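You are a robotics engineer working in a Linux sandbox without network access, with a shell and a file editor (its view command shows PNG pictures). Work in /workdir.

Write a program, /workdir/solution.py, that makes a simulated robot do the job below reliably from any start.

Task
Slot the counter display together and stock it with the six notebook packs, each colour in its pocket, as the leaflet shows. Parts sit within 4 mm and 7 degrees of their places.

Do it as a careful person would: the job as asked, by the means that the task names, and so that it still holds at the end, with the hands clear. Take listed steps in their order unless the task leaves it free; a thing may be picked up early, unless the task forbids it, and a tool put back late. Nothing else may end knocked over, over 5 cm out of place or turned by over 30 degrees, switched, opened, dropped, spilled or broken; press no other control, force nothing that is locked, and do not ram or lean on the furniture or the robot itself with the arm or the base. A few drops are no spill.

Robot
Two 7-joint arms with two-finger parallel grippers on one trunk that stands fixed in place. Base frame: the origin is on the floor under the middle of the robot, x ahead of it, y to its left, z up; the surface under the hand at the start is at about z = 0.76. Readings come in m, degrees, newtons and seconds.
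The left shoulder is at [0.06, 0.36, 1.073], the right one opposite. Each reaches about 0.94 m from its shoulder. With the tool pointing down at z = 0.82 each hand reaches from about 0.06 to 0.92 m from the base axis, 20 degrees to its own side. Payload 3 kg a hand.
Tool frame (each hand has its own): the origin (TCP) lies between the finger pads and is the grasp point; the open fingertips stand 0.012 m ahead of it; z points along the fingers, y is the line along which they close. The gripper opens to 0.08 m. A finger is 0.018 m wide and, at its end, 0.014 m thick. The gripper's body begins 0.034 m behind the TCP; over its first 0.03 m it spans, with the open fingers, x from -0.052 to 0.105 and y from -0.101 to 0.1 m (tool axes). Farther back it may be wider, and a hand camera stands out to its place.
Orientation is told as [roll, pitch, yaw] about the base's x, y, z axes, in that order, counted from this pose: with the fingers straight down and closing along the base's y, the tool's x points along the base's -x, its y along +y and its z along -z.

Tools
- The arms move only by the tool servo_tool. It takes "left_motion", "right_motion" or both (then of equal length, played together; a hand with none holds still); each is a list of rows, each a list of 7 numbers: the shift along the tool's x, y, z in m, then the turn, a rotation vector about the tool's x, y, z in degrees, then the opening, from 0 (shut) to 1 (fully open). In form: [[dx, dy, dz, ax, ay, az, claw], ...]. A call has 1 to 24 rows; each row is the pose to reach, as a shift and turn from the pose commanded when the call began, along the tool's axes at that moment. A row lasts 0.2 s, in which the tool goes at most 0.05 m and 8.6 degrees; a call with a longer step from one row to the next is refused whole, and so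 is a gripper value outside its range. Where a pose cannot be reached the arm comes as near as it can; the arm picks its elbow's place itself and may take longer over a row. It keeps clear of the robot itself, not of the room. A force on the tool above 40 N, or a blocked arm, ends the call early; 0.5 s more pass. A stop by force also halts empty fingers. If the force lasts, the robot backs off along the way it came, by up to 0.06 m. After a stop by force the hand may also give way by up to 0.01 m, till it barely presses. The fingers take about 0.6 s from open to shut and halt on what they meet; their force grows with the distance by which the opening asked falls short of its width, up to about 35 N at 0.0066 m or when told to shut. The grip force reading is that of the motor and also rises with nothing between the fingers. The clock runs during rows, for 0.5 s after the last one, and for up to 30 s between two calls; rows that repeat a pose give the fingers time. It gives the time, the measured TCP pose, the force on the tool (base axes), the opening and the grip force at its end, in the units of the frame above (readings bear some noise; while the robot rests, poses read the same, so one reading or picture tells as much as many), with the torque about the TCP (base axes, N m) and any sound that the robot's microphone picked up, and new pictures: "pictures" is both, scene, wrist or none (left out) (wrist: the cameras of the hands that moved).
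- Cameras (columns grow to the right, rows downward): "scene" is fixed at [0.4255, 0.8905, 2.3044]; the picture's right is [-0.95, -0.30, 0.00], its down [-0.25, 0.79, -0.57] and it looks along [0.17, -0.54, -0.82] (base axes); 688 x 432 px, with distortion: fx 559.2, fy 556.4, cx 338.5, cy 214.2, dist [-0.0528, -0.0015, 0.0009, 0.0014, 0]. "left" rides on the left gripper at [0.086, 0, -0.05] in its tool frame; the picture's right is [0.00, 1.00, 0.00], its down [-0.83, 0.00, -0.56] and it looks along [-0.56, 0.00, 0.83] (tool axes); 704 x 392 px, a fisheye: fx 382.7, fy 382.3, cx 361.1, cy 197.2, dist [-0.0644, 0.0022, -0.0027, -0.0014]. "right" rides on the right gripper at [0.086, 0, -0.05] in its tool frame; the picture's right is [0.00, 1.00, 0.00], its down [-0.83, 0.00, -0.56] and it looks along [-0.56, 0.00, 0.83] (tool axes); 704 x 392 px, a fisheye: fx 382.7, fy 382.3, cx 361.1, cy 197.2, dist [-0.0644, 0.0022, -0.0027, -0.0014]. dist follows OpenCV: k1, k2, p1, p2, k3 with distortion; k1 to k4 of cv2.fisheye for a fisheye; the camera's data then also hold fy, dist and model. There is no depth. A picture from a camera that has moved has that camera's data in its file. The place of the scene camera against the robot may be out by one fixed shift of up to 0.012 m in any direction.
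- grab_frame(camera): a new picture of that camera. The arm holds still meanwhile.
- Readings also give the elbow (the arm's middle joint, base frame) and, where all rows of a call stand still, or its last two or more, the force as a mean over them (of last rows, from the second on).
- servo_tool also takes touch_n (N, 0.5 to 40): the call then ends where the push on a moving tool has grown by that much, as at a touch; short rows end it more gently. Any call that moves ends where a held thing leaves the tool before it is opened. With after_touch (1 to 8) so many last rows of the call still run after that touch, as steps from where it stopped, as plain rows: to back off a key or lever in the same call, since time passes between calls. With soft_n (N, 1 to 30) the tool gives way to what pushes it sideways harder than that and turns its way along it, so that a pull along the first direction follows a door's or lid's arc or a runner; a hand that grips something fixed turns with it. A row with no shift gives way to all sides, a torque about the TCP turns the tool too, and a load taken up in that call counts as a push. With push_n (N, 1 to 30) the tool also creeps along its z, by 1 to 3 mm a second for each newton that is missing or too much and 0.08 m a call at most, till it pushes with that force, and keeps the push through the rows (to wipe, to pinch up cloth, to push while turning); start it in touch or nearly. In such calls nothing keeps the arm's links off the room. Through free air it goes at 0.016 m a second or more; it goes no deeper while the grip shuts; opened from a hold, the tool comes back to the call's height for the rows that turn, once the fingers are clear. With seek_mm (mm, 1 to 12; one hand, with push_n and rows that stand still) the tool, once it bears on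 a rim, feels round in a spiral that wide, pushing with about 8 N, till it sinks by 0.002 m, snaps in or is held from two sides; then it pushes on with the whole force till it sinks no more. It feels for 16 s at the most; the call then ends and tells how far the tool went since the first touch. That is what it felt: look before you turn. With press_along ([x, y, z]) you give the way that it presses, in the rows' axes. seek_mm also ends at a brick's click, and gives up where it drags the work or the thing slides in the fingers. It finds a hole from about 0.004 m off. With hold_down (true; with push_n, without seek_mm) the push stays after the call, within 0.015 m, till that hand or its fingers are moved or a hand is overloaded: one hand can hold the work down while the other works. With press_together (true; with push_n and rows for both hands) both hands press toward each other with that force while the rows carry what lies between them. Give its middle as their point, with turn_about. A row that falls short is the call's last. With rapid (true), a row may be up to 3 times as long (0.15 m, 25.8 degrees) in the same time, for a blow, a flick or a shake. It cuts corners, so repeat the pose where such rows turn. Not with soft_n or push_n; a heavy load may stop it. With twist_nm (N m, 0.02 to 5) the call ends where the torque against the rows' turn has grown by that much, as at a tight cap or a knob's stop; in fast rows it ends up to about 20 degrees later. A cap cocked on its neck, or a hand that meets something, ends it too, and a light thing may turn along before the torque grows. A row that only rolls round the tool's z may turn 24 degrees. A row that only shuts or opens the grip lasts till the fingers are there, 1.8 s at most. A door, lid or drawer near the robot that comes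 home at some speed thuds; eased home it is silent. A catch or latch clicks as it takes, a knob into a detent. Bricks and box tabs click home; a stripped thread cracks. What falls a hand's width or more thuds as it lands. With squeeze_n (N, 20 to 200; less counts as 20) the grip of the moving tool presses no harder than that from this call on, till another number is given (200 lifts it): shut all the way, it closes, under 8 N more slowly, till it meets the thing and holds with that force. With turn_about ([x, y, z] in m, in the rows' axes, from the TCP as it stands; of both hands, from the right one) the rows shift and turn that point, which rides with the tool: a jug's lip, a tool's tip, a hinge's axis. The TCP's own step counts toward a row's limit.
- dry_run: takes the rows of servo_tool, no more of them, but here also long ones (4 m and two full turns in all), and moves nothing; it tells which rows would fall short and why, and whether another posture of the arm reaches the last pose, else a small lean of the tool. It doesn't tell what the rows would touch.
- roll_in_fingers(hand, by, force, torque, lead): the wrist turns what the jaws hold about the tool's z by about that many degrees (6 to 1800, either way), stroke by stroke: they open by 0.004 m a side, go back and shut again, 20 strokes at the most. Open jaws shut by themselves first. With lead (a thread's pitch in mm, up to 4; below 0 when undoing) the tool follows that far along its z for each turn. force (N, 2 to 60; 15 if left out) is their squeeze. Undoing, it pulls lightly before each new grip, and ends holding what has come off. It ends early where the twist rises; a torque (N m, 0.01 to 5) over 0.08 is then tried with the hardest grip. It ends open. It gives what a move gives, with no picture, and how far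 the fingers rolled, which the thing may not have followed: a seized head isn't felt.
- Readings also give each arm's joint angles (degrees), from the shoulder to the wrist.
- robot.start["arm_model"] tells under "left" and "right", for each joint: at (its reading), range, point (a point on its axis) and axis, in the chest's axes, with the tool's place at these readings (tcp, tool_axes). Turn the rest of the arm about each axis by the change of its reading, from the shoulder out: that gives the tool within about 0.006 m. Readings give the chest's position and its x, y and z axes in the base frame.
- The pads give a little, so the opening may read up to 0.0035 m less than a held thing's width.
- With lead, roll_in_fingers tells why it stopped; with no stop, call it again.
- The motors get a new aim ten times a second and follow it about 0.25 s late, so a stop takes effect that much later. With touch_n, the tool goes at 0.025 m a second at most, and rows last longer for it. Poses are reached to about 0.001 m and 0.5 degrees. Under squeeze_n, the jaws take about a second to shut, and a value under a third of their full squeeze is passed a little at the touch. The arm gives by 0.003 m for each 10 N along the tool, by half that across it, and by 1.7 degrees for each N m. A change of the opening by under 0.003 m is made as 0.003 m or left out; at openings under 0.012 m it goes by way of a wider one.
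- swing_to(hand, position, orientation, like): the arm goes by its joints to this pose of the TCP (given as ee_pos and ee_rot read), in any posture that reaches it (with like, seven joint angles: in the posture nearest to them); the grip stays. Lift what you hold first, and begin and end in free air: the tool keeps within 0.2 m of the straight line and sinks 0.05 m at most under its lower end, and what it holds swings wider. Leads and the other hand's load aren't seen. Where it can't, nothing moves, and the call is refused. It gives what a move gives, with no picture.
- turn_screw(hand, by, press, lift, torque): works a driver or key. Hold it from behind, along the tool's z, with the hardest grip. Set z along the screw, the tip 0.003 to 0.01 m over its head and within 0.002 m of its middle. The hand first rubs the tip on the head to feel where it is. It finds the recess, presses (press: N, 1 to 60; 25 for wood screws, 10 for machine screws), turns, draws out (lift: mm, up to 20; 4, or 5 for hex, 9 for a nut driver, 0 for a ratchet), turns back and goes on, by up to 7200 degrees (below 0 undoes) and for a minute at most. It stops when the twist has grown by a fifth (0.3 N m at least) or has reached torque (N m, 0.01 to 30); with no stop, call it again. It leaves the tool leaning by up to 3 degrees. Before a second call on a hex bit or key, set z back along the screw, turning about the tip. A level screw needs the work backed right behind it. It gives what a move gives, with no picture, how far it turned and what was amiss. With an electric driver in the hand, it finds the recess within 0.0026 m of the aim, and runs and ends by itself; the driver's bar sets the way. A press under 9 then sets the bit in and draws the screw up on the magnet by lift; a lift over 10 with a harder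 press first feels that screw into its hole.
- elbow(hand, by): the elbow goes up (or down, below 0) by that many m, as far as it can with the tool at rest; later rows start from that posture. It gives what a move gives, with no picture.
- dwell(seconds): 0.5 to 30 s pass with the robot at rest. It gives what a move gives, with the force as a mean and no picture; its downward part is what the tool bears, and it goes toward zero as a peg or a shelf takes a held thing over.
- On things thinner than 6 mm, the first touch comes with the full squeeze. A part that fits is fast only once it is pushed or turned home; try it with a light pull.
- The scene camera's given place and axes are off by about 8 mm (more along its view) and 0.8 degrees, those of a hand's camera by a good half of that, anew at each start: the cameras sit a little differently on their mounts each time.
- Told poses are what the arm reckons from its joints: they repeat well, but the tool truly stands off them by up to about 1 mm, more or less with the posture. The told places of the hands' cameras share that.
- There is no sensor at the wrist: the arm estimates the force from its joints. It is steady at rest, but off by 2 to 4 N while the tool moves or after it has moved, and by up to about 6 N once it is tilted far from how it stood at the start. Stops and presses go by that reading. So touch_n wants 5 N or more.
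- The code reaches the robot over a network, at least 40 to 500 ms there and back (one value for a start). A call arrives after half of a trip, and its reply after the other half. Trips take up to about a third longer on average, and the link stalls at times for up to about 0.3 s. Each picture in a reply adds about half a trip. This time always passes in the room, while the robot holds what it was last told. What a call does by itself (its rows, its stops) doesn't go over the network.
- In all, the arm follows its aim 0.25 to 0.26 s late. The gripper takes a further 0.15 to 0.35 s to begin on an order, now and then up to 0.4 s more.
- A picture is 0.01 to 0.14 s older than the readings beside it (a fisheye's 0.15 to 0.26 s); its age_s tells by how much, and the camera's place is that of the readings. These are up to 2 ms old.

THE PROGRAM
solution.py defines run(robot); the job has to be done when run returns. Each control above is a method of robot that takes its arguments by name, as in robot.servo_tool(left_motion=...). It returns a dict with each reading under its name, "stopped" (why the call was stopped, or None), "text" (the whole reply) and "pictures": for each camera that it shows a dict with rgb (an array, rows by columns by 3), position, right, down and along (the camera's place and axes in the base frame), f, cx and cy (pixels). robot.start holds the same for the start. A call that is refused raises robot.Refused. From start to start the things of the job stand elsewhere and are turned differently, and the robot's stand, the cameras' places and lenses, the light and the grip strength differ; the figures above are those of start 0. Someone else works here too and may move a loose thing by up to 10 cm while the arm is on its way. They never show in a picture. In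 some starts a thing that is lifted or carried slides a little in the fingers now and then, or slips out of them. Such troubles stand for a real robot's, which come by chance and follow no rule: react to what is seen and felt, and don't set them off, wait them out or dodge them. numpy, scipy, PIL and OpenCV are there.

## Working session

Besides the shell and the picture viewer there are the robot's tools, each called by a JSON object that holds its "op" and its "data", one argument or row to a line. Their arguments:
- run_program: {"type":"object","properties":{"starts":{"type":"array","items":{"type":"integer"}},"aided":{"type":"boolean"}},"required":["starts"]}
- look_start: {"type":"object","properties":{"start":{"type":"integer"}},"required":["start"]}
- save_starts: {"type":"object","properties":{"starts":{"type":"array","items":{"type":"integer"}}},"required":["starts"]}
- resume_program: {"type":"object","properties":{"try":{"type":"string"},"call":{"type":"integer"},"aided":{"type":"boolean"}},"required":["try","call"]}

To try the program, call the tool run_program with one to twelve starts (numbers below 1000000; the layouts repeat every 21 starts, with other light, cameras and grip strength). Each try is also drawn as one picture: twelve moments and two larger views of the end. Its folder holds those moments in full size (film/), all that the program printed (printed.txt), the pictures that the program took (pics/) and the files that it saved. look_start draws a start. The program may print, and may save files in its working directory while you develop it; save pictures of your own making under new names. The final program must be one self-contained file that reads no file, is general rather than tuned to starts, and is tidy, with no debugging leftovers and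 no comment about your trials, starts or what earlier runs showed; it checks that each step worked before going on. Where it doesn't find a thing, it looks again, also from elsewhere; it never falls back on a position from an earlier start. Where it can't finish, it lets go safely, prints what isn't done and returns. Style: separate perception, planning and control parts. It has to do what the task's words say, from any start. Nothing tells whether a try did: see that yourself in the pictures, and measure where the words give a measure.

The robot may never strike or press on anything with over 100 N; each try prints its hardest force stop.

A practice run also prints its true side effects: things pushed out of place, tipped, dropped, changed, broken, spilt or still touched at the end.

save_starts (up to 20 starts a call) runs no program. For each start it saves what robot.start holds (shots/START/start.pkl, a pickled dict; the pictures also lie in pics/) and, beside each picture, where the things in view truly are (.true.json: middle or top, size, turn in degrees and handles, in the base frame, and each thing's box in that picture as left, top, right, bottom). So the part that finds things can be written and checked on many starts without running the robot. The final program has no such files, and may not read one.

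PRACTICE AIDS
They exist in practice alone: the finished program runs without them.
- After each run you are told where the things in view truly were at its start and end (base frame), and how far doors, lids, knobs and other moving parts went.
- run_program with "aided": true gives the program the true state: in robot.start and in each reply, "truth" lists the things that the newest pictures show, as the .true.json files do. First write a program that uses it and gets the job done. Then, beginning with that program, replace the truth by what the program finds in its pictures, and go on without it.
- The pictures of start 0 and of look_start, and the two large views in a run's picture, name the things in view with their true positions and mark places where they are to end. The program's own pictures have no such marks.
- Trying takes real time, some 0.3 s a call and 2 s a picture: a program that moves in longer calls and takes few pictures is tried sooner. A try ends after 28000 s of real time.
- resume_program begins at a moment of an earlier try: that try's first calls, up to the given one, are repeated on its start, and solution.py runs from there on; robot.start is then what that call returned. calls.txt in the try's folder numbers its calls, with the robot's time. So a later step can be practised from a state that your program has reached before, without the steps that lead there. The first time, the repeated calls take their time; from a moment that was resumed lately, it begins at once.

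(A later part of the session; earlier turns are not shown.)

```bash
cd /workdir; head -330 src/c_planning.py
```

```text
# ======================================================================================
# PLANNING
# ======================================================================================

DOWN = np.diag([-1.0, 1.0, -1.0, 1.0])          # the tool with its fingers straight down
SIDE = {"left": 1, "right": -1}
OTHER = {"left": "right", "right": "left"}
SHOULDER = {hand: np.array([0.06, 0.36 * SIDE[hand], 1.073]) for hand in HANDS}
UPPER_ARM, FOREARM, FOREARM_KINK, WRIST_OFFSET, WRIST_TO_TCP = 0.3266, 0.3928, 12.0, 0.088, 0.207
LONGEST_STRETCH, SHORTEST_STRETCH, FARTHEST_ACROSS = 0.711, 0.24, 0.28
TWIST_MIDDLE, TWIST_SPAN = -45.0, 157.0         # of the last joint
MOST_BEND, MOST_ROLL = 135.0, 115.0             # between forearm and tool, and about the forearm
STEEPEST = 67.0                                 # the tool's tilt near to things
STAND_OFF = 0.065                               # of a hand that looks at what it is about to grip
WAY_IN = 0.008                                  # from fingertips to a part, when they begin to feel their way
HANDS_APART, WRISTS_APART = 0.025, 0.2
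CAMERA_IN_TOOL, CAMERA_DIP = np.array([0.086, 0, -0.05]), 56.0


def tool_pose(position, yaw=0.0, pitch=0.0):
    return pose(position, yaw, pitch) @ DOWN


def backed_off(tool, distance):
    return tool @ pose((0, 0, -distance))


def dot(first, second):
    return (first * second).sum(-1, keepdims=True)


def tilt_of(tools):
    """How far the fingers point away from straight down."""
    return np.degrees(np.arccos(np.clip(-tools[..., 2, 2], -1, 1)))


class Wrist:
    """How an arm with its elbow up holds the tool, or each of several tools."""

    def __init__(self, hand, tools):
        axis = tools[..., :3, 2]
        forearm = flange = tools[..., :3, 3] - WRIST_TO_TCP * axis - SHOULDER[hand]
        for _ in range(2):
            out = unit(forearm - dot(forearm, axis) * axis)
            centre = flange - WRIST_OFFSET * out
            length = np.sqrt(dot(centre, centre))
            cosine = (length ** 2 + FOREARM ** 2 - UPPER_ARM ** 2) / (2 * length * FOREARM)
            droop = np.arccos(np.clip(cosine, -1, 1)) + np.radians(FOREARM_KINK)
            under = unit(centre * centre[..., 2:] / length ** 2 - EZ)
            forearm = centre / length * np.cos(droop) + under * np.sin(droop)
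        twist = np.degrees(np.arctan2(-dot(out, tools[..., :3, 1]), -dot(out, tools[..., :3, 0])))[..., 0]
        self.stretch, self.twist = length[..., 0], wrap(SIDE[hand] * twist - TWIST_MIDDLE)
        self.bend = np.degrees(np.arccos(np.clip(dot(forearm, axis)[..., 0], -1, 1)))
        self.roll = np.degrees(np.arccos(np.clip(dot(unit(np.cross(forearm, axis)), unit(np.cross(EZ, centre)))[..., 0], -1, 1)))
        self.forearm = np.zeros(tools.shape)
        self.forearm[..., :3, :] = np.stack([np.cross(np.cross(axis, out), forearm), np.cross(axis, out), forearm,
                                             centre + SHOULDER[hand]], -1)
        self.forearm[..., 3, 3] = 1


def reaches(hand, tools):
    wrist = Wrist(hand, tools)
    easy = (tilt_of(tools) < 25) | (wrist.roll <= np.minimum(4 * wrist.bend - 20, MOST_ROLL)) & (wrist.bend <= MOST_BEND)
    return (easy & (SHORTEST_STRETCH <= wrist.stretch) & (wrist.stretch <= LONGEST_STRETCH)
            & (np.abs(wrist.twist) <= TWIST_SPAN) & (-SIDE[hand] * tools[..., 1, 3] <= FARTHEST_ACROSS))


def within_reach(hand, tool):
    """The pose, drawn toward the shoulder as far as the arm's length demands."""
    for _ in range(6):
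        excess = Wrist(hand, tool).stretch - LONGEST_STRETCH
        if excess <= 0:
            break
        tool = pose(unit((SHOULDER[hand] - tool[:3, 3]) * (1, 1, 0)) * (excess + 0.0003)) @ tool
    return tool


def leg(hand, start, end, step=0.04, turn=7.5):
    """Poses along a straight line, with the tool turning the way round that the wrist can go."""
    def coordinates(tool):
        tilt = unit(np.cross(-EZ, tool[:3, 2])) * tilt_of(tool)
        out = tool[:3, 3] - SHOULDER[hand]
        middle = np.degrees(np.arctan2(out[1], out[0])) + TWIST_MIDDLE * SIDE[hand]
        yaw = yaw_of(step_pose([0, 0, 0, *-tilt]) @ tool @ DOWN)
        return np.r_[tool[:3, 3], tilt[:2], middle + wrap(yaw - middle)]

    first, change = coordinates(start), coordinates(end) - coordinates(start)
    if gap_between(start, end)[1] < 10:
        change[5] = wrap(change[5])
    count = int(max(np.linalg.norm(change[:3]) / step, np.linalg.norm(change[3:]) / turn)) + 1
    return [step_pose([*values[:5], 0]) @ pose(yaw=values[5]) @ DOWN
            for values in (first + change * (i + 1) / count for i in range(count))]


def box_gaps(first, second, poses):
    """For each pose of the first boxes in the frame of the second, a lower bound of their
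    distance, from the axes that may separate them. Boxes come as (lows, highs)."""
    turns = poses[:, :3, :3]
    own, eye = turns.transpose(0, 2, 1), np.broadcast_to(np.eye(3), turns.shape)
    mixed = np.cross(eye[:, :, None], own[:, None] + (1e-7, 2e-7, 3e-7)).reshape(-1, 9, 3)
    axes = np.concatenate([eye, own, unit(mixed)], axis=1)
    middles = (first[0] + first[1]) / 2 @ own + poses[:, None, :3, 3]
    at_first = axes @ middles.transpose(0, 2, 1)
    half_first = np.abs(axes @ turns) @ (first[1] - first[0]).T / 2
    at_second, half_second = axes @ (second[0] + second[1]).T / 2, np.abs(axes) @ (second[1] - second[0]).T / 2
    gaps = np.abs(at_first[..., None] - at_second[:, :, None]) - half_first[..., None] - half_second[:, :, None]
    return gaps.max(1).min((1, 2))


def clearance(movers, poses, scene, most=0.06):
    """For each pose, the room between the scene and the bodies that ride in that pose's frame."""
    poses = np.reshape(poses, (-1, 4, 4))
    room = np.full(len(poses), most)
    for mover, body in itertools.product(movers, scene):
        relative = inverse(body.pose) @ poses @ mover.pose
        middles = relative[:, :3, :3] @ mover.shape.middle + relative[:, :3, 3]
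        outside = np.maximum(np.abs(middles - body.shape.middle) - body.shape.size / 2, 0)
        near = np.linalg.norm(outside, axis=1) - np.linalg.norm(mover.shape.size) / 2 < room
        if near.any():
            gaps = box_gaps((mover.shape.lows, mover.shape.highs), (body.shape.lows, body.shape.highs),
                            relative[near])
            room[near] = np.minimum(room[near], gaps)
    return room


def hand_movers(opening, hold=None):
    """The bodies that ride with a tool: the hand, and what it holds."""
    movers = hand_bodies(np.eye(4), opening)
    return movers + [Body(hold.part.kind, inverse(hold.grip))] if hold else movers


def route(hand, start, goal, movers, scene):
    """Up, across and down, at the lowest height that leaves enough room. Returns the poses and that room."""
    floor, scene = max(start[2, 3], goal[2, 3]), [*scene, TABLE]
    at_start, at_goal = clearance(movers, [start, goal], scene)
    wanted, best = min(0.04, 0.9 * at_goal), None
    for height in np.arange(floor, max(1.33, floor + 0.01), 0.02):
        corners = [start, *(within_reach(hand, raised(end, height - end[2, 3])) for end in (start, goal)), goal]
        pairs = list(zip(corners, corners[1:]))
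        up, across, down = (clearance(movers, leg(hand, *pair, 0.012, 4), scene).min() for pair in pairs)
        up -= min(at_start, 0)
        room = min(across, wanted) + 3 * min(up, down, 0)
        if best is None or room > best[0] + 0.002:
            best = room, min(across, up, down), pairs
        if room >= wanted or across >= wanted and up < 0:
            break
    _, room, pairs = best
    path = [tool for pair in pairs if max(gap_between(*pair)) > 1e-4 for tool in leg(hand, *pair)]
    return [within_reach(hand, tool) for tool in path[:-1]] + [goal], room


def way_out(part, tool, movers, scene):
    """The shift that lifts a gripped part from among the things round it."""
    axes = [axis * np.sign(axis[2]) for axis in part.pose[:3, :3].T]
    ways = [way for way in (*axes, EZ, -tool[:3, 2]) if way[2] > 0.5]

    def room_along(start, way):
        path = [pose(way * lift) @ start for lift in np.arange(0.006, 0.12, 0.008)]
        return np.minimum(clearance(movers, path, scene), 0.001).mean()

    way = max(ways, key=lambda way: room_along(tool, way) + 0.0005 * way[2])
    lifts = np.arange(0.035, 0.13, 0.015)
    return way * next((lift for lift in lifts if room_along(pose(way * lift) @ tool, EZ) > 0), lifts[-1])


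def lift_for(movers, tool, scene, room):
    """How far the tool has to be raised till its bodies have that much room."""
    lifts = np.arange(0, 0.3, 0.001)
    enough = clearance(movers, [raised(tool, lift) for lift in lifts], scene, room + 0.001) >= room
    return lifts[np.argmax(enough)]


class Grasp:
    """A way to take a part: the hand, the tool's pose in the part's frame, the width between
    the fingers and how far they reach down the part's sides; once it is chosen, also the part."""

    def __init__(self, hand, grip, width, depth, cost):
        self.hand, self.grip, self.width, self.depth, self.cost = hand, grip, width, depth, cost
        self.part, self.first_grip = None, grip

    @property
    def gape(self):
        """How far the fingers open round the part."""
        return min(FULL_OPENING, self.width + (0.006 if self.width == PACK_THICKNESS else 0.011))

    @property
    def flat_grip(self):
        """The grip as the pads allow it: the part lies flat between them, and can only slide and turn there."""
        return self.first_grip @ step_pose(pose_step(inverse(self.first_grip) @ self.grip) * (1, 0, 1, 0, 1, 0))

    def changed(self, **values):
        grasp = copy.copy(self)
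        vars(grasp).update(values)
        return grasp


def both_ways(*values):
    return sorted({sign * value for value in values for sign in (-1, 1)})


# The plain grips on an upright part: places along its top edge, depths of the fingertips under
# that edge, and turns of the tool about its closing line. Deep grips bear a part that slides a little.
PLAIN_GRIPS = {
    "panel": ((NOTCH_AT[-1],), (0.04, 0.032, 0.024), (0,)),
    **dict.fromkeys([*BOARD_HEIGHT, "header"],
                    (both_ways(0, 0.035, 0.05, 0.058, 0.068), (0.04, 0.032, 0.024, 0.018, 0.013), (0,))),
    "low riser": (both_ways(0, 0.015, 0.03), (0.024, 0.013), both_ways(0, 20)),
    "tall riser": (both_ways(0, 0.015, 0.03), (0.04, 0.026, 0.013), both_ways(0, 20)),
    "pack": (both_ways(0, 0.012, 0.024, 0.034), (0.036, 0.027, 0.0175), both_ways(0, 15, 30)),
    "post": (both_ways(0, 0.007), (0.04, 0.024), both_ways(*range(0, 70, 6))),
}


def grasps_along(shape, frame, width, alongs, depths, pitches):
    """The grasps over one side of a part. The frame's z points out of that side, its y is the closing line."""
    found = []
    for along, depth, pitch, yaw in itertools.product(alongs, depths, pitches, (0, 180)):
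        grip = frame @ tool_pose((along, 0, FINGER_TIP - depth)) @ pose(pitch=pitch, yaw=yaw)
        sight = inverse(grip) @ pose(shape.middle)
        poor_view = sight[0, 3] > 0.002
        lever = np.linalg.norm(np.cross(grip[:3, 3] - shape.middle, frame[:3, 2]))
        found.append(Grasp(None, grip, width, depth, 20 * lever - 100 * depth + abs(pitch) / 20 + 2 * poor_view))
    rooms = clearance(hand_movers(found[0].gape), [grasp.grip for grasp in found], [Body("part", np.eye(4), shape)])
    return [grasp.changed(hand=hand) for grasp, room in zip(found, rooms) if room > 0.0003 for hand in HANDS]


@functools.cache
def plain_grasps(kind):
    shape = SHAPES[kind]
    return grasps_along(shape, pose(shape.size * EZ), PACK_THICKNESS if kind == "pack" else shape.size[1], *PLAIN_GRIPS[kind])


def pinches(kind):
    """The blocks of a part that fit between the fingers, each with the axis along which they close."""
    shape = SHAPES[kind]
    low, high = shape.lows.min(0), shape.highs.max(0)
    if kind == "pack":
        return [(shape.lows[1] * (1, 1, 0), shape.highs[1], 1)]
    found = [(low, high, axis) for axis in range(3) if shape.size[axis] < FULL_OPENING - 0.004]
    return found + [(shape.lows[0], shape.highs[2], 2)] if kind == "panel" else found


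def side_frames(low, high, closing):
    """The four sides of a block round its closing line: each one's frame, its length, and the depth under it."""
    size, axes = high - low, np.eye(3)
    for out in (sign * axes[axis] for axis in range(3) if axis != closing for sign in (1, -1)):
        frame = pose((low + high + out * size) / 2)
        frame[:3, :3] = np.transpose([np.cross(axes[closing], out), axes[closing], out])
        yield frame, np.abs(frame[:3, 0]) @ size, np.abs(out) @ size


@functools.cache
def all_grasps(kind):
    """The grasps for a part that lies in any pose."""
    shape, found = SHAPES[kind], []
    for low, high, closing in pinches(kind):
        for frame, length, room in side_frames(low, high, closing):
            span = max(0.0, length / 2 - 0.012)
            alongs = np.linspace(-span, span, 1 + 2 * round(span / 0.024))
            depths = (0.002, 0.008) if room <= PLATE else [d for d in (0.012, 0.024, 0.038) if d < room + 0.011]
            pitches = both_ways(0, 15, 30) if room <= PLATE else both_ways(0, 20, 40, 60)
            found += grasps_along(shape, frame, round((high - low)[closing], 4), alongs, depths, pitches)
    on_part = [np.any(np.all((shape.lows - 0.003 < point) & (point < shape.highs + 0.003), axis=1))
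               for point in (apply(grasp.grip, (0, 0, FINGER_TIP - min(grasp.depth / 2, 0.009))) for grasp in found)]
    found = list(itertools.compress(found, on_part))
    if kind == "pack":
        for frame, _, room in side_frames(shape.lows[0], shape.highs[0], 2):
            if room < 0.05:
                found += grasps_along(shape, frame, shape.highs[0, 2], both_ways(0.055), (0.02, 0.012), (0,))
    return plain_grasps(kind) + [grasp.changed(cost=grasp.cost + 1.5 + 3 * (abs(grasp.grip[2, 1]) > 0.5)) for grasp in found]


def hold_for(part, grasp):
    """The opening to ask for and the hardest squeeze: the risers are light cartons."""
    if "riser" in part.kind:
        return grasp.width - 0.004, 20
    return 0.0, 24 if grasp.width == PACK_THICKNESS else 200


def turns_of(part):
    """The turns that a part may have in its place."""
    return same_outline(part.shape) if part.kind in ("low riser", "tall riser", "post") else [np.eye(4)]


def in_reach(options, place):
    """The grasps with which their hands can come to the part there, hold it and lift it a little."""
    found = []
    for hand in HANDS:
        own = [grasp for grasp in options if grasp.hand == hand]
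        tools = place @ np.reshape([grasp.grip for grasp in own], (-1, 4, 4))
        outside = tools @ step_pose(np.outer([-grasp.depth - WAY_IN for grasp in own], np.eye(6)[2]))
        able = (reaches(hand, tools) & reaches(hand, raised(tools, 0.035)) & reaches(hand, outside)
                & (tilt_of(tools) <= STEEPEST))
        strain = 3 * np.maximum(Wrist(hand, tools).stretch - 0.5, 0) + np.maximum(tilt_of(tools) - 30, 0) / 15
        found += [own[i].changed(cost=own[i].cost + strain[i]) for i in np.flatnonzero(able)]
    return found


def with_room(options, place, scene, backs=(0,), least=0.0015):
    """The grasps whose hands have room there, and on the last stretch of their way in; the best first."""
    for back in backs:
        found = []
        for gape in {grasp.gape for grasp in options}:
            own = [grasp for grasp in options if grasp.gape == gape]
            tools = backed_off(place @ np.array([grasp.grip for grasp in own]), back)
            rooms = clearance(hand_movers(gape if back < STAND_OFF else FULL_OPENING), tools, scene, least + 0.006)
            found += [grasp.changed(cost=grasp.cost + (back == 0) * 200 * (least + 0.006 - room))
                      for grasp, room in zip(own, rooms) if room >= least]
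        options = found
    return sorted(options, key=lambda grasp: grasp.cost)


def usable(options, place, scene, backs=(0,), least=0.0015):
    """The grasps for which hand and forearm have reach and room with the part at that place."""
    found, arm = [], [Body("forearm", np.eye(4), FOREARM_END)]
    options = with_room(in_reach(options, place), place, [*scene, TABLE], backs, least)
    for hand in HANDS:
        own = [grasp for grasp in options if grasp.hand == hand]
        if own:
            forearms = Wrist(hand, place @ np.array([grasp.grip for grasp in own])).forearm
            found += itertools.compress(own, clearance(arm, forearms, [*scene, TABLE], 0.01) >= 0.005)
    return sorted(found, key=lambda grasp: grasp.cost)


def ways_to_take(part, options, scene, least=0.0015):
    """The grasps with which the part can be taken where it is; those that have snagged come last."""
    def snags(grasp):
        return sum(np.abs(grasp.grip - grip).max() < 0.4 and gap_between(grasp.grip, grip)[0] < 0.02 for grip in part.snags)
```

```bash
cd /workdir; tail -n +331 src/c_planning.py; cat src/d_control.py
```

```text
    options = usable(options, part.pose, [body for body in scene if body is not part], (0, 0.015, 0.03, STAND_OFF), least)
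    return sorted((grasp.changed(part=part, cost=grasp.cost + 2.5 * snags(grasp)) for grasp in options), key=cost_of)


class Goal:
    """Where a part is to go: its poses there, the things round it, and from how high it may be let go."""

    def __init__(self, part, place, scene, drop=0.0):
        self.places, self.drop = [place @ turn for turn in turns_of(part)], drop
        self.scene = [body for body in scene if body is not part]

    def ways(self, options, least=0.0015):
        """The grasps that suit the goal, each with the pose that it gives the part; the best first."""
        found = [(grasp, place) for place in self.places
                 for grasp in usable(options, raised(place, self.drop), self.scene, least=least)]
        return sorted(found, key=lambda way: way[0].cost)


def plan_grasp(part, scene, goal=None, least=0.0015):
    """The best plain grasp that has reach and room both where the part is and at its goal."""
    options = ways_to_take(part, plain_grasps(part.kind), scene, least)
    if goal is not None:
        options = [grasp for grasp, _ in goal.ways(options)]
    return options[0] if options else None


def cost_of(grasp):
    return np.inf if grasp is None else grasp.cost


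def plan_pick(part, scene, goal):
    """A grasp for a part in any pose: one that suits the goal, or else one from which the other
    hand can take it over."""
    grasp = plan_grasp(part, scene, goal)
    if grasp is not None and not part.snags:
        return grasp
    options = ways_to_take(part, all_grasps(part.kind), scene)
    direct = next((grasp for grasp, _ in goal.ways(options)), None)
    takers = [grasp for grasp, _ in goal.ways(all_grasps(part.kind))] if options else []
    for giver in options[:40:2]:
        if giver.cost + 6 < cost_of(direct) and plan_meeting(part, giver, takers, [b for b in scene if b is not part]):
            return giver
    return direct


MEETINGS = np.array([pose((x, y, z), yaw, pitch, roll) for x in (0.45, 0.55, 0.68) for y in (0, 0.13, -0.13)
                     for z in (0.93, 1.02, 1.12) for yaw in both_ways(0, 30) for pitch in both_ways(0, 25)
                     for roll in both_ways(0, 20)])


def plan_meeting(part, giver, takers, scene):
    """Where one hand can offer the part so that the other gets one of the takers' grasps.
    Returns that grasp and the part's pose."""
    giving = [body for back in (0, 0.04) for body in hand_bodies(backed_off(giver.grip, back), giver.gape)]
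    wrist = apply(giver.grip, (0, 0, -WRIST_TO_TCP))
    takers = [grasp for grasp in takers if grasp.hand != giver.hand
              and np.linalg.norm(apply(grasp.grip, (0, 0, -WRIST_TO_TCP)) - wrist) > WRISTS_APART]
    for taker in with_room(takers, np.eye(4), giving, (0, 0.035, STAND_OFF), HANDS_APART)[:8]:
        grips = {grasp.hand: grasp.grip for grasp in (giver, taker)}
        across = unit(apply(grips["left"], (0, 0, -WRIST_TO_TCP)) - apply(grips["right"], (0, 0, -WRIST_TO_TCP)))
        up = -grips["left"][:3, 2] - grips["right"][:3, 2] + 0.05 * (grips["left"][:3, 0] + grips["right"][:3, 0])
        up = unit(up - (up @ across) * across)
        frame = pose((giver.grip + taker.grip)[:3, 3] / 2)
        frame[:3, :3] = np.transpose([np.cross(across, up), across, up])
        places = MEETINGS @ inverse(frame)
        able, strain = np.ones(len(places), bool), 3 * places[:, 2, 3] + 2 * np.abs(places[:, 1, 3])
        for hand, back in itertools.product(HANDS, (0, STAND_OFF)):
            tools = backed_off(places @ grips[hand], back)
            arm = Wrist(hand, tools)
            able &= reaches(hand, tools) & (tilt_of(tools) < 100)
            strain += (tilt_of(tools) / 70) ** 2 + ((arm.bend - 70) / 70) ** 2 + (arm.twist / TWIST_SPAN) ** 4
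        movers = [Body(part.kind, np.eye(4)), *giving, *hand_bodies(backed_off(taker.grip, 0.03), FULL_OPENING)]
        places = places[able][np.argsort(strain[able])[:60]]
        places = places[clearance(movers, places, [*scene, TABLE]) >= 0.05]
        if len(places):
            return taker.changed(part=part), places[0]
    return None


def cautious_steps(distance, narrows):
    """Steps along a way; they are shortest round the depths at which something may be met."""
    depths = np.linspace(0, distance, int(np.ceil(max(distance, 0) / 0.0011)) + 1)[1:]
    near = np.abs(depths[:, None] - narrows).min(1) < 0.0045
    return depths[near | (np.arange(len(depths))[::-1] % 3 == 0)]


POST_LEAN, POST_INSET = 8.0, 0.003


def post_corner(hand):
    """Toward which corner of its hole a post is led: the back one on the hand's own side."""
    return np.array([-SIDE[hand], 1.0, 0])


def entering_pose(kind, place, hand):
    """How a part goes down toward its place: a panel with its back corner first, a post leaning
    with one corner well inside the hole, and a part for a pocket a little off the back wall."""
    if kind == "panel":
        corner = pose((0.07, 0, 0))
        return place @ corner @ pose(pitch=2.5) @ inverse(corner)
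    if kind == "post":
        way = post_corner(hand)
        corner = pose(place[:3, 3] + way * POST_SIDE / 2)
        return corner @ step_pose([*-way * POST_INSET, *np.cross(EZ, way) * POST_LEAN]) @ inverse(corner) @ place
    return pose((0, -0.0015 * (kind in POCKETED), 0)) @ place


def looking_pose(target, bearing, distance, dip=CAMERA_DIP, tilt=0.0):
    """The tool's pose whose camera sees the target from that far, along that bearing and dip."""
    tool = tool_pose((0, 0, 0), bearing, -tilt)
    ray = pose(yaw=bearing, pitch=dip)[:3, 0]
    return pose(target - distance * ray - apply(tool, CAMERA_IN_TOOL)) @ tool


def plan_lookout(hand, target, bearings, scene, keep_off=(), distances=(0.24, 0.28, 0.32, 0.36, 0.4, 0.45),
                 slants=((45, 0), (35, 12), (60, 0))):
    """Where an empty hand can stand to see the target: near to it, and along a liked bearing."""
    options = itertools.product(enumerate(bearings), enumerate(distances), enumerate(slants))
    movers = hand_movers(FULL_OPENING)
    for (_, bearing), (_, distance), (_, slant) in sorted(options, key=lambda o: sum(rank for rank, _ in o)):
        tool = looking_pose(target, bearing, distance, *slant)
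        if (reaches(hand, tool) and tool[2, 3] > TABLE_Z + 0.06 and clearance(movers, tool, scene)[0] >= 0.03
                and clearance(movers, tool, keep_off, 0.08)[0] >= 0.07):
            return tool
    return None


TABLE_FRONT = 0.39                              # no thing is set down nearer than this
SITE_X, SITE_YAW = 0.53, -90.0
SITE_SHIFT, SITE_TURN = 0.015, 6.0              # how near to the site is near enough


def plan_site(plinth, scene):
    """Where the display is to be built: facing the robot, in reach of both hands, clear of the racks."""
    sites = [pose((SITE_X, y, TABLE_Z), SITE_YAW) for y in np.arange(-0.12, 0.121, 0.01)]
    deep = Body("plinth", pose((0, 0.05, 0)), Shape().block(*plinth.shape.size[:2] + (0, 0.1), PLINTH_TOP))
    room = clearance([deep], sites, scene, 0.06)
    return sites[int(np.argmax(room - 0.2 * np.abs([site[1, 3] for site in sites])))]


def turn_to(place, goal):
    return wrap(yaw_of(goal) - yaw_of(place))


def swept_by(plinth, site):
    """The room that the plinth takes on its way to the site, and with the fingertips that turn it there."""
    shift, turn = site[:3, 3] - plinth.pose[:3, 3], turn_to(plinth.pose, site)
    wide = Shape().block(*plinth.shape.size[:2] + 0.04 * (abs(turn) > SITE_TURN), PLINTH_TOP)
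    return ([Body("plinth", pose(shift * share) @ plinth.pose) for share in np.linspace(0, 1, 6)]
            + [Body("plinth", site @ pose(yaw=-turn * share), wide) for share in np.linspace(0, 1, 2 + int(abs(turn) / 12))])


def free_run(hand, tools, scene):
    """The first of these poses, as far as the shut hand has reach and room."""
    tools = list(itertools.takewhile(lambda tool: reaches(hand, tool), tools))
    return tools and tools[:np.argmin(np.r_[clearance(hand_movers(0.0), tools, scene, 0.01) >= 0.008, False])]


def plan_drag(plinth, site, scene):
    """Fingertips on the plinth's leading rim draw it toward the site. Returns the hand and its poses."""
    shift = site[:3, 3] - plinth.pose[:3, 3]
    heading, rim = unit(shift @ plinth.pose[:3, :3]), plinth.shape.size[:2] / 2 - 0.017
    point = apply(plinth.pose, heading / np.max(np.abs(heading[:2]) / rim) + (PLINTH_TOP + FINGER_TIP) * EZ)
    runs = [(hand, free_run(hand, [tool_pose(point + shift * share, yaw * SIDE[hand])
                                   for share in np.linspace(0, 1, 20)], scene))
            for hand, yaw in itertools.product(HANDS, (-90, -45, -135, 0))]
    return max(((hand, run) for hand, run in runs if len(run) > 3), default=None,
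               key=lambda option: len(option[1]) - Wrist(option[0], option[1][0]).stretch)


def plan_turn(plinth, site, scene):
    """Both hands take the plinth between their shut fingertips and turn it toward the site as far as
    they can. Returns each hand's pose in the plinth's frame, and the plinth's poses."""
    turn, half, movers = turn_to(plinth.pose, site), plinth.shape.size / 2, hand_movers(0.0)
    shift = site[:3, 3] - plinth.pose[:3, 3]
    places = [pose(shift * min(1, share * abs(turn) / 30)) @ plinth.pose @ pose(yaw=turn * share)
              for share in np.linspace(0, 1, 2 + int(abs(turn) / 3))]

    def holds(hand, out):
        sideways = np.sign(turn) * np.cross(EZ, out)
        for share, yaw in itertools.product(both_ways(0, 0.5, 1), range(0, 360, 45)):
            lever = share * min(0.07, np.abs(sideways) @ half - 0.025)
            away = np.abs(out) @ half + np.abs(out @ pose(yaw=yaw)[:3, :3]) @ (0.009, 0.017, 0) + 0.007
            grip = tool_pose(out * away + sideways * lever + (0.014 + FINGER_TIP) * EZ, yaw)
            tools = itertools.takewhile(lambda tool: SIDE[hand] * (tool[1, 3] - plinth.pose[1, 3]) > 0.06,
                                        (place @ grip for place in places))
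            run = free_run(hand, tools, scene)
            if len(run) >= min(4, len(places)):
                yield grip, lever, len(run), SIDE[hand] * run[len(run) // 2][1, 0]

    options = []
    for out in (EX, EY, -EX, -EY):
        for pair in itertools.product(holds("left", out), holds("right", -out)):
            grips, levers, counts, cameras_out = zip(*pair)
            if 0 <= sum(levers) <= 0.08:
                options.append((min(counts) + sum(cameras_out) / 2 - 10 * abs(levers[0] - levers[1]), min(counts), grips))
    for _, count, (left, right) in sorted(options, key=lambda option: -option[0]):
        if clearance(movers, inverse(right) @ left, movers, 0.1)[0] >= 0.085:
            return {"left": left, "right": right}, places[:count]
    return None


def plan_nudge(riser, scene):
    """A riser that has no room for the hand round it is drawn along its length by a fingertip on
    its top, till it has. Returns the hand and its poses."""
    others, shape = [body for body in scene if body is not riser], [Body(riser.kind, np.eye(4))]
    top = apply(riser.pose, (0, 0, riser.shape.size[2] + FINGER_TIP))
    for distance in sorted(both_ways(*np.arange(0.02, 0.25, 0.02)), key=abs):
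        shifts = [pose(riser.pose[:3, 0] * distance * share) for share in np.linspace(0.1, 1, 10)]
        moved = Body(riser.kind, shifts[-1] @ riser.pose)
        if (moved.middle[0] < TABLE_FRONT or clearance(shape, [s @ riser.pose for s in shifts], others).min() < 0.008
                or plan_grasp(moved, others, least=0.008) is None):
            continue
        for hand, tilt, yaw in itertools.product(sorted(HANDS, key=lambda h: -SIDE[h] * top[1]), (0, 15), range(0, 360, 30)):
            tool = tool_pose(top, yaw, 0) @ pose(pitch=-tilt)
            path = [tool, *(shift @ tool for shift in shifts)]
            if all(reaches(hand, step) for step in path) and clearance(hand_movers(0), path, others).min() >= 0.008:
                return hand, path
    return None


def table_spots(near, span):
    """Places on the strip of table in front of the racks, the nearest first."""
    spots = [pose((x, y, TABLE_Z), yaw) for x in np.arange(TABLE_FRONT, 0.6, 0.025) for y in np.arange(*span, 0.025)
             for yaw in (0, 90) if (y > span[0] + 0.04 if yaw else x > TABLE_FRONT + 0.02)]
    return sorted(spots, key=lambda spot: np.linalg.norm(spot[:3, 3] - near))


def plan_aside(hold, held, scene):
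    """A free spot for a part that is held in that pose, with its lowest face on the table."""
    up = held[:3, np.argmax(np.abs(held[2, :3]))]
    level = step_pose([0, 0, 0, *Rotation.align_vectors([EZ], [up * np.sign(up[2])])[0].as_rotvec(degrees=True)]) @ held
    middle, lowest = apply(level, hold.part.shape.middle), apply(level, hold.part.shape.corners)[:, 2].min()
    places = np.array(table_spots(middle, (-0.6, 0.6))) @ pose((-middle[0], -middle[1], -lowest)) @ level
    rooms = clearance([Body(hold.part.kind, np.eye(4))], places, scene)
    return next((place for margin in (0.055, 0.02) for place in places[rooms >= margin]
                 if usable([hold], place, scene)), None)


SMALL_PULL, SMALL_TURN = 0.04, 20.0             # well short of putting a rack out of place


def plan_pull(rack, home, scene):
    """Where a rack is to be drawn so that its parts can be taken. The board rack goes back to its
    home later; the others stay, and are drawn only a little."""
    base, origin, yaw = rack[0], home[:3, 3], yaw_of(home)
    if base.kind == "post stand":
        way = unit((SHOULDER["left" if origin[1] > 0 else "right"] - origin) * (1, 1, 0))
        turn = np.clip(wrap(np.degrees(np.arctan2(way[1], way[0])) + 90 - yaw, 180), -SMALL_TURN, SMALL_TURN)
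        places = (pose(origin + way * SMALL_PULL * shift, yaw + turn * share)
                  for shift in (1, 0.75, 0.5) for share in (1, 0.5, 0))
    else:
        pulls = np.arange(0.025, 0.24, 0.01) if base.kind == "board rack" else (0.03, SMALL_PULL)
        places = (home @ pose((0, -pull, 0)) for spare in (0.03, 0.012, 0.002) for pull in pulls
                  if all_handy(rack, home @ pose((0, spare - pull, 0)), scene))
    place = next((place for place in places if clearance([Body(base.kind, np.eye(4))], place, scene)[0] >= 0.008
                  and plan_handle(rack, place, scene)), base.pose)
    distance, angle = gap_between(base.pose, place)
    return place if distance > 0.005 or angle > 4 else None


def all_handy(rack, place, scene):
    """Whether the rack's parts could be taken from straight above, were it at that place."""
    motion = place @ inverse(rack[0].pose)
    return all(usable([grasp for grasp in plain_grasps(part.kind) if tilt_of(grasp.grip) < 1], motion @ part.pose, scene)
               for part in rack[1:])


def plan_handle(rack, place, scene):
    """The foremost part by which the rack can be slid to that place, and the grasp for it."""
    for part in sorted(rack[1:], key=lambda part: part.middle[0]):
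        options = ways_to_take(part, plain_grasps(part.kind), [*scene, *rack])
        for grasp in usable(options, place @ inverse(rack[0].pose) @ part.pose, scene):
            return grasp.changed(part=part)
    return None


# ======================================================================================
# CONTROL
# ======================================================================================

GIVE = 0.0004                                   # of an arm, for each newton
PLAIN_POSTURE = [30, -30, 0, 140, 0, 65, 30]


class Trouble(Exception):
    """A step did not go as planned."""


class FellShort(Trouble):
    """A hand came only near to its goal."""


class Arms:
    """Moves the arms through poses of the base frame, and keeps their latest readings."""

    ROWS = 22

    def __init__(self, robot):
        self.robot, self.state = robot, robot.start
        self.aim = {hand: self.tool(hand) for hand in HANDS}
        self.claw = {hand: min(1.0, self.opening(hand) / FULL_OPENING) for hand in HANDS}
        self.gripping = set()

    def call(self, control, **arguments):
        try:
            return getattr(self.robot, control)(**arguments)
        except self.robot.Refused as refusal:
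            raise Trouble(f"the robot refused: {refusal}") from refusal

    def tool(self, hand):
        roll, pitch, yaw = self.state[f"{hand}_ee_rot"]
        return pose(self.state[f"{hand}_ee_pos"], yaw, pitch, roll) @ DOWN

    def opening(self, hand):
        return self.state[f"{hand}_gripper_width"]

    def force(self, hand):
        return np.array(self.state[f"{hand}_contact_force"])

    def holds(self, hand):
        """Whether something keeps the fingers wider apart than they were told."""
        return self.opening(hand) > self.claw[hand] * FULL_OPENING + 0.0018

    def picture(self, hand):
        return self.call("grab_frame", camera=hand)["pictures"][hand]

    def play(self, pieces, **options):
        motions = {f"{hand}_motion": [[*pose_step(inverse(self.aim[hand]) @ tool).tolist(), self.claw[hand]]
                                      for tool in piece] for hand, piece in pieces.items()}
        self.state = self.call("servo_tool", **motions, **options)
        for hand, piece in pieces.items():
            self.aim[hand] = self.tool(hand) if self.state["stopped"] else piece[-1]

    def follow(self, paths, **options):
        """Takes each hand through its poses, one row each. Returns why it stopped early, if so."""
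        for first in range(0, max(map(len, paths.values())), self.ROWS):
            self.play({hand: path[first:first + self.ROWS] for hand, path in paths.items()}, **options)
            for hand in self.gripping:
                if not self.holds(hand):
                    raise Trouble(f"the {hand} hand has lost what it held")
            if self.state["stopped"]:
                return self.state["stopped"]
        return None

    def travel(self, hand, path):
        """A move through free air."""
        stopped = self.follow({hand: path})
        distance, angle = gap_between(self.tool(hand), path[-1])
        if not stopped and (distance > 0.002 or angle > 1):
            self.aim[hand] = self.tool(hand)
            stopped = self.follow({hand: leg(hand, self.aim[hand], path[-1]) + path[-1:]})
            distance, angle = gap_between(self.tool(hand), path[-1])
        if stopped:
            raise Trouble(f"the {hand} hand was {stopped}")
        if distance > 0.008 or angle > 3:
            self.aim[hand] = self.tool(hand)
            raise FellShort(f"the {hand} hand fell short of its goal")
        self.aim[hand] = blend(self.aim[hand], self.tool(hand), 0.3)

    def straight(self, hand, goal, step=0.03):
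        self.travel(hand, leg(hand, self.aim[hand], goal, step))

    def wound_up(self, hand):
        """Whether the elbow has wandered off to one side."""
        return not -80 < self.state[f"{hand}_joint angles"][2] < 25

    def unwind(self, hand, tool):
        """Takes up the plain posture for this pose; the hand may swing wide meanwhile."""
        turn = Rotation.from_matrix((tool @ DOWN)[:3, :3]).as_euler("xyz", degrees=True)
        self.state = self.call("swing_to", hand=hand, position=tool[:3, 3].tolist(), orientation=turn.tolist(),
                               like=PLAIN_POSTURE)
        self.aim[hand] = self.tool(hand) if self.state["stopped"] else tool

    def settle(self, hand, goal, point, tolerance=0.0003):
        """Goes to the pose, then trims it till a point of the tool's frame reads as in place."""
        self.straight(hand, goal, 0.015)
        for _ in range(3):
            miss = apply(goal, point) - apply(self.tool(hand), point)
            if np.linalg.norm(miss) < tolerance:
                break
            self.follow({hand: [pose(0.8 * miss) @ self.aim[hand]] * 2})

    def probe(self, hand, shifts, newtons=8.0):
        """Moves through shifts from the present aim till the tool touches. Tells whether it did."""
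        return self.follow({hand: [pose(shift) @ self.aim[hand] for shift in shifts]}, touch_n=newtons) is not None

    def wiggle(self, hand, frame, width):
        """Presses down lightly while the tool sways along and about the axes of a level frame."""
        phases = np.linspace(0, 2 * np.pi, self.ROWS + 1)[1:]
        sways = [pose((0.5 * width * np.sin(3 * phase), width * np.sin(2 * phase), 0), 200 * width * np.sin(3 * phase))
                 for phase in phases]
        self.follow({hand: [frame @ sway @ inverse(frame) @ self.aim[hand] for sway in sways]},
                    push_n=7, press_along=(-self.aim[hand][2, :3]).tolist())
        self.aim[hand] = raised(self.tool(hand), -GIVE * max(0, self.force(hand)[2]))

    def carry_between(self, motions):
        """Both hands press toward each other while they make these motions."""
        self.follow({hand: [motion @ self.aim[hand] for motion in motions] for hand in HANDS},
                    push_n=12, press_together=True)
        self.aim = {hand: self.tool(hand) for hand in HANDS}

    def set_opening(self, hand, width, squeeze=200):
        claw = float(np.clip(width / FULL_OPENING, 0, 1))
        if claw != self.claw[hand]:
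            self.claw[hand] = claw
            self.play({hand: [self.aim[hand]] * 2}, squeeze_n=squeeze)
```

```bash
cd /workdir; head -370 src/e_job.py
```

```text
# ======================================================================================
# JOB
# ======================================================================================

REST = {hand: tool_pose((0.38, 0.57 * SIDE[hand], 1.06)) for hand in HANDS}
SURVEYS = (
    (("left", (0.4, 0.22, 1.12), 0, 0), ("left", (0.6, 0.25, 1.12), 0, 0),
     ("right", (0.4, -0.2, 1.12), 0, 0), ("right", (0.62, -0.2, 1.13), -25, 0),
     ("right", (0.74, -0.4, 1.13), 10, -10)),
    (("left", (0.42, 0.45, 1.15), -50, 0), ("left", (0.66, 0.3, 1.15), -90, 0),
     ("left", (0.42, 0.15, 1.15), 30, 0), ("right", (0.42, -0.15, 1.15), -30, 0),
     ("right", (0.45, -0.5, 1.15), 40, 0), ("right", (0.72, -0.2, 1.15), -40, -10)),
)
ATTEMPTS = 7
OFFSETS = np.array([(0, 0, 0), (0, -0.001, 0), (0.001, 0.0005, 0), (-0.001, 0.0005, 0)])     # of the tries at a place
SEATED = 0.007                                  # a part this near to its floor is past all narrows


class Handling:
    """Moves the hands among the things on the table: looks, takes, hands over and puts down."""

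    def __init__(self, robot):
        self.arms, self.table = Arms(robot), Table()
        self.held = {}                  # hand: the grasp that it has made

    # ---- Moving and looking

    def view(self, hand):
        arms = self.arms
        return View(arms.picture(hand), hand, self.table.mounts[hand],
                    {h: arms.tool(h) for h in HANDS}, {h: arms.opening(h) for h in HANDS})

    def movers(self, hand):
        return hand_movers(self.arms.opening(hand), self.held.get(hand))

    def hand_at(self, hand):
        """The hand and its load, where they are now."""
        bodies = self.movers(hand)
        move_bodies(bodies, self.arms.aim[hand])
        return bodies

    def loaded_hand(self, hand):
        return self.hand_at(hand) if hand in self.held else []

    def go(self, hand, goal, make_way=True):
        """Takes a hand and its load along a free route; an idle hand in the way goes to rest first."""
        other = OTHER[hand]
        path, room = route(hand, self.arms.aim[hand], goal, self.movers(hand), self.table.scene() + self.loaded_hand(other))
        if room < -0.002:
            raise Trouble(f"there is no free way for the {hand} hand")
        if make_way and other not in self.held:
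            if clearance(self.movers(hand), path, self.hand_at(other), 0.08).min() < 0.065:
                self.rest(other)
        self.arms.travel(hand, path)

    def rest(self, hand, afresh=False):
        with suppress(FellShort):
            self.go(hand, REST[hand], make_way=False)
        if afresh or self.arms.wound_up(hand):
            self.arms.unwind(hand, REST[hand])

    def lower(self, hand, distance, newtons=8.0, narrows=()):
        """Goes down that far, gently at first, at last and past the narrows, which are given as depths.
        Returns how much of the way is left."""
        start = self.arms.tool(hand)[2, 3]
        self.arms.probe(hand, np.outer(cautious_steps(distance, [0.003, *narrows, distance - 0.003]), -EZ), newtons)
        return distance - (start - self.arms.tool(hand)[2, 3])

    def look_from(self, hand, tool):
        self.arms.set_opening(hand, FULL_OPENING)
        with suppress(FellShort):
            self.go(hand, tool)
        return self.view(hand)

    def lookout(self, hand, target, bearings, **options):
        """Where an empty hand can see the target from. Its bearings count toward the other side."""
        return plan_lookout(hand, target, [-SIDE[hand] * bearing for bearing in bearings],
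                            self.table.scene(), self.loaded_hand(OTHER[hand]), **options)

    def look_at(self, hand, target, bearings, **options):
        tool = self.lookout(hand, target, bearings, **options)
        if tool is None:
            raise Trouble(f"the {hand} hand finds no place to look from")
        return self.look_from(hand, tool)

    def look_round(self, target):
        """Views of the table round the target, from high up and from one side after another."""
        near = "left" if target[1] > 0 else "right"
        for hand, bearing in ((near, 130), (near, 65), (near, 0), (OTHER[near], 50), (OTHER[near], 105), (near, -55)):
            tool = self.lookout(hand, np.array([*target[:2], TABLE_Z + 0.03]), (bearing, bearing - 20, bearing + 20),
                                distances=(0.38, 0.44, 0.5), slants=((65, 0), (52, 0)))
            if tool is not None and hand not in self.held:
                if OTHER[hand] not in self.held:
                    self.rest(OTHER[hand])
                yield self.look_from(hand, tool)

    def survey(self):
        views = []
        for hand in HANDS:
            self.arms.straight(hand, raised(self.arms.aim[hand], 1.12 - self.arms.aim[hand][2, 3]))
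        for stations in SURVEYS:
            for hand in HANDS:
                self.arms.straight(OTHER[hand], raised(REST[OTHER[hand]], 0.06), 0.045)
                for _, position, yaw, pitch in (station for station in stations if station[0] == hand):
                    self.arms.straight(hand, tool_pose(position, yaw, pitch), 0.045)
                    views.append(self.view(hand))
            missing = self.table.read(views)
            if missing is None:
                return
        raise Trouble(f"the {missing} was not found")

    def locate(self, group, views, span=0.012):
        """Makes sure of a group's place from these views, or else from further ones."""
        if self.table.confirm(views, group, span, [body for hand in self.held for body in self.hand_at(hand)[2:]]):
            return
        if group in self.table.loose:
            self.search_for(group[0])
            return
        views = []
        for view in self.look_round(group[0].middle):
            views.append(view)
            if self.table.find_again(views, group):
                return
        raise Trouble(f"the {group[0].name} is lost")

    def search_for(self, part):
        """Looks for a part that is not where it was: round that place first, then farther off."""
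        self.table.lose(part)
        views = []
        for shift in ((0, 0, 0), (-0.12, 0.14, 0), (-0.12, -0.14, 0), (0.16, 0, 0)):
            target, views = part.middle + shift, views[:2]
            for count, view in enumerate(self.look_round(target), 1):
                views.append(view)
                if count == 4 and self.table.find_lost(views, part, target):
                    return
            if len(views) > 1 and self.table.find_lost(views, part, target):
                return
        raise Trouble(f"the {part.name} is lost")

    # ---- Taking and putting down

    def take(self, plan, name):
        """Grips a part. The plan gives the grasp, with its part, for things as they stand now."""
        for _ in range(6):
            grasp = plan()
            if grasp is None:
                raise Trouble(f"the {name} cannot be gripped where it is")
            hand, part, tool = grasp.hand, grasp.part, grasp.part.pose @ grasp.grip
            group = self.table.group_of(part)
            views = [self.look_from(hand, within_reach(hand, backed_off(tool, STAND_OFF)))]
            stand_off = self.arms.aim[hand]
            self.locate(group, views)
            distance, angle = gap_between(tool, part.pose @ grasp.grip)
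            if distance > 0.008 or angle > 5 or self.arms.aim[hand] is not stand_off:
                continue
            if part is not group[0] and not self.table.measure_racked(views, part):
                self.search_for(part)
            elif ways_to_take(part, [grasp], self.table.scene(), least=0.0) and self.close_on(grasp):
                return hand
        raise Trouble(f"the {name} could not be gripped")

    def close_on(self, grasp):
        """Goes in from the stand-off and grips. Fingers that take a thin part by its edges first
        feel for what it lies on."""
        arms, hand, part, tool = self.arms, grasp.hand, grasp.part, grasp.part.pose @ grasp.grip
        part.snags.append(grasp.first_grip)
        arms.set_opening(hand, grasp.gape)
        arms.straight(hand, backed_off(tool, grasp.depth + WAY_IN), 0.015)
        if not arms.probe(hand, np.outer(cautious_steps(grasp.depth + WAY_IN, [WAY_IN]), tool[:3, 2])):
            arms.settle(hand, tool, np.zeros(3), 0.0006)
            if grasp.depth < PLATE and arms.probe(hand, np.outer(np.arange(1, 6) * 0.001, tool[:3, 2]), 6):
                arms.straight(hand, backed_off(arms.aim[hand], 0.0004))
            asked, squeeze = hold_for(part, grasp)
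            arms.set_opening(hand, asked, squeeze)
            if max(asked + 0.002, grasp.width - 0.003) < arms.opening(hand) < grasp.width + 0.003:
                self.held[hand] = grasp
                arms.gripping.add(hand)
                part.snags.pop()
                return True
            arms.set_opening(hand, grasp.gape)
        arms.straight(hand, within_reach(hand, backed_off(tool, STAND_OFF)), 0.015)
        return False

    def lift_out(self, hand):
        part, tool = self.held[hand].part, self.arms.aim[hand]
        part.homes.append(part.pose)
        self.table.remove(part)
        shift = way_out(part, tool, self.movers(hand), self.table.scene())
        self.arms.straight(hand, within_reach(hand, pose(shift) @ tool), 0.008)

    def let_go(self, hand):
        hold = self.held.pop(hand)
        self.arms.gripping.discard(hand)
        self.arms.set_opening(hand, hold.gape)
        self.arms.straight(hand, within_reach(hand, backed_off(self.arms.aim[hand], hold.depth + 0.018)), 0.012)

    def hand_over(self, giver, goal):
        """The other hand takes the part over, with a grasp that suits the goal."""
        hold, taker = self.held[giver], OTHER[giver]
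        part = hold.part
        meeting = plan_meeting(part, hold, [grasp for grasp, _ in goal.ways(all_grasps(part.kind))], self.table.scene())
        if meeting is None:
            raise Trouble(f"the {part.name} cannot be handed over")
        grasp, place = meeting
        self.rest(taker)
        self.go(giver, place @ hold.grip)
        for _ in range(3):
            part.pose = self.arms.tool(giver) @ inverse(hold.flat_grip)
            views = [self.look_from(taker, backed_off(part.pose @ grasp.grip, STAND_OFF)), self.view(giver)]
            before = part.pose
            if not self.table.measure_offered(views, part, self.arms.tool(giver)):
                raise Trouble(f"the {part.name} is not to be seen in the fingers")
            hold.grip = inverse(part.pose) @ self.arms.tool(giver)
            if gap_between(before @ grasp.grip, part.pose @ grasp.grip)[0] < 0.008 and self.close_on(grasp):
                self.let_go(giver)
                self.rest(giver)
                return
        raise Trouble(f"the {part.name} could not be handed over")

    def pick(self, part, goal):
        """Gets the part into a hand in a way that suits the goal. Returns that hand and the part's pose there."""
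        if not self.held:
            self.lift_out(self.take(lambda: plan_pick(part, self.table.scene(), goal), part.name))
        for _ in HANDS:
            (hand, hold), = self.held.items()
            for _, place in goal.ways([hold], least=0.0):
                return hand, place
            self.hand_over(hand, goal)
        raise Trouble(f"the {part.name} is held the wrong way")

    def put_down(self, hand, place):
        hold = self.held[hand]
        self.go(hand, raised(place @ hold.grip, 0.035))
        self.lower(hand, 0.037)
        hold.part.pose = max((place @ turn for turn in turns_of(hold.part)), key=lambda turned: turned[2, 2].round(2))
        self.table.loose.append([hold.part])
        self.let_go(hand)

    def put_aside(self, hand):
        """Puts what the hand holds on a free spot of the table, the way up that it is held."""
        hold = self.held[hand]
        held = self.arms.aim[hand] @ inverse(hold.grip)
        place = plan_aside(hold, held, self.table.scene())
        if place is None:
            raise Trouble(f"there is no room to put the {hold.part.name} down")
        self.put_down(hand, place)

    def free_hands(self):
        """After a step that went wrong: notes what has left the fingers, and takes empty hands into free air."""
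        arms, table = self.arms, self.table
        for hand, hold in list(self.held.items()):
            if hold.part in table.scene():
                self.let_go(hand)
            elif not arms.holds(hand):
                del self.held[hand]
                arms.gripping.discard(hand)
                if not self.held:
                    hold.part.pose = arms.tool(hand) @ inverse(hold.grip)
                    table.lose(hold.part)
        for hand in HANDS:
            if hand not in self.held:
                with suppress(FellShort):
                    for tool in (backed_off(arms.aim[hand], 0.04), raised(backed_off(arms.aim[hand], 0.04), 0.03)):
                        if tool[2, 3] < REST[hand][2, 3] + 0.1:
                            arms.straight(hand, within_reach(hand, tool), 0.015)

    # ---- Sliding things over the table

    def hover(self, tools, group):
        """Brings shut hands over these poses. Tells whether the group still stands as it did."""
        before = group[0].pose
        for hand in HANDS:
            if hand not in tools or len(tools) > 1 and hand == "right":
                self.rest(hand)
        for hand, tool in tools.items():
            self.arms.set_opening(hand, 0)
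            self.go(hand, raised(tool, 0.05), make_way=False)
        self.locate(group, [self.view(hand) for hand in tools])
        distance, angle = gap_between(before, group[0].pose)
        return distance < 0.005 and angle < 2 and all(self.arms.claw[hand] == 0 for hand in tools)

    def rise_and_see(self, hands, group):
        aim = self.arms.aim
        self.arms.follow({hand: [raised(aim[hand], lift) for lift in (0.01, 0.04, 0.07, 0.1)] for hand in hands})
        aim.update({hand: self.arms.tool(hand) for hand in hands})
        self.locate(group, [self.view(hand) for hand in hands], 0.03)

    def drag(self, group, hand, tools, newtons):
        """Draws a thing over the table with shut fingertips on its top."""
        arms = self.arms
        if self.hover({hand: tools[0]}, group):
            arms.straight(hand, raised(tools[0], 0.006))
            if self.lower(hand, 0.012, 6) > 0.001:
                start, pressed = arms.tool(hand), raised(arms.aim[hand], -GIVE * newtons)
                path = leg(hand, arms.aim[hand], pressed, 0.001) + [pressed]
                arms.follow({hand: path + [pose(tool[:3, 3] - tools[0][:3, 3]) @ pressed for tool in tools]})
                arms.aim[hand] = arms.tool(hand)
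                move_bodies(group, pose((arms.tool(hand) - start)[:3, 3] * (1, 1, 0)))
            self.rise_and_see([hand], group)

    def nudge(self, part):
        """Draws a part to where it can be gripped. Tells whether there was a way to."""
        plan = plan_nudge(part, self.table.scene())
        if plan is not None:
            self.drag(self.table.group_of(part), *plan, 6)
        return plan is not None


class Job(Handling):
    """The leaflet's steps, and what has to be made ready for them."""

    def __init__(self, robot):
        super().__init__(robot)
        self.steps = leaflet()
        self.site, self.homes = None, {}

    # ---- Making room

    def frame_at_site(self):
        return [Body("plinth", self.site), *self.table.display[1:],
                *(Body(step.name, self.site @ step.place) for step in self.steps_left()
                  if step.name == "panel" or step.name in BOARD_HEIGHT)]

    def clear_away(self, zone):
        """Sets aside the risers that stand in the zone, or where they could not be gripped later."""
        table, frame = self.table, self.frame_at_site()

        def fine(riser, others):
            place = next(step.place for step in self.steps if step.name == riser.kind)
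            pocket = Goal(riser, self.site @ place, frame, POCKETED[riser.kind])
            return (clearance([Body(riser.kind, np.eye(4))], riser.pose, zone)[0] >= 0.02
                    and plan_grasp(riser, others + frame, pocket) is not None)

        def goals_for(riser):
            others = table.scene(without=[riser])
            low, high = sorted(rack[0].pose[1, 3] for rack in table.racks[:2])
            spots = table_spots(riser.middle, (low - 0.115, high + 0.25))
            rooms = clearance([Body(riser.kind, np.eye(4))], spots, [*others, *frame, *zone])
            for margin, (spot, room) in itertools.product((0.05, 0.025), zip(spots, rooms)):
                if room >= margin and fine(Body(riser.kind, spot), others):
                    yield Goal(riser, spot, others)

        for _ in range(12):
            risers = [part for part, in table.loose if "riser" in part.kind
                      and not fine(part, table.scene(without=[part, *table.display]))]
            if not risers:
                return
            free = [riser for riser in risers if plan_grasp(riser, table.scene())]
            riser = max(free or risers, key=lambda body: body.middle[2])
            if not free and riser.pose[2, 2] > 0.99 and self.nudge(riser):
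                continue
            goals = itertools.tee(itertools.islice(goals_for(riser), 40))
            goal = next(itertools.chain((goal for goal in goals[0] if plan_grasp(riser, table.scene(), goal)), goals[1]), None)
            if goal is None:
                raise Trouble(f"there is no room for the {riser.name}")
            self.put_down(*self.pick(riser, goal))
        raise Trouble("the risers could not be set aside")

    def bring_plinth(self):
        """Slides the plinth to where both hands reach all of it, and turns it to face the robot."""
        table, plinth = self.table, self.table.display[0]
        self.site = plan_site(plinth, table.racked)
        for attempt in range(12):
            distance, angle = gap_between(plinth.pose, self.site)
            slack = 1 + attempt // 8
            if distance < slack * SITE_SHIFT and angle < slack * SITE_TURN:
                self.site = plinth.pose
                return
```

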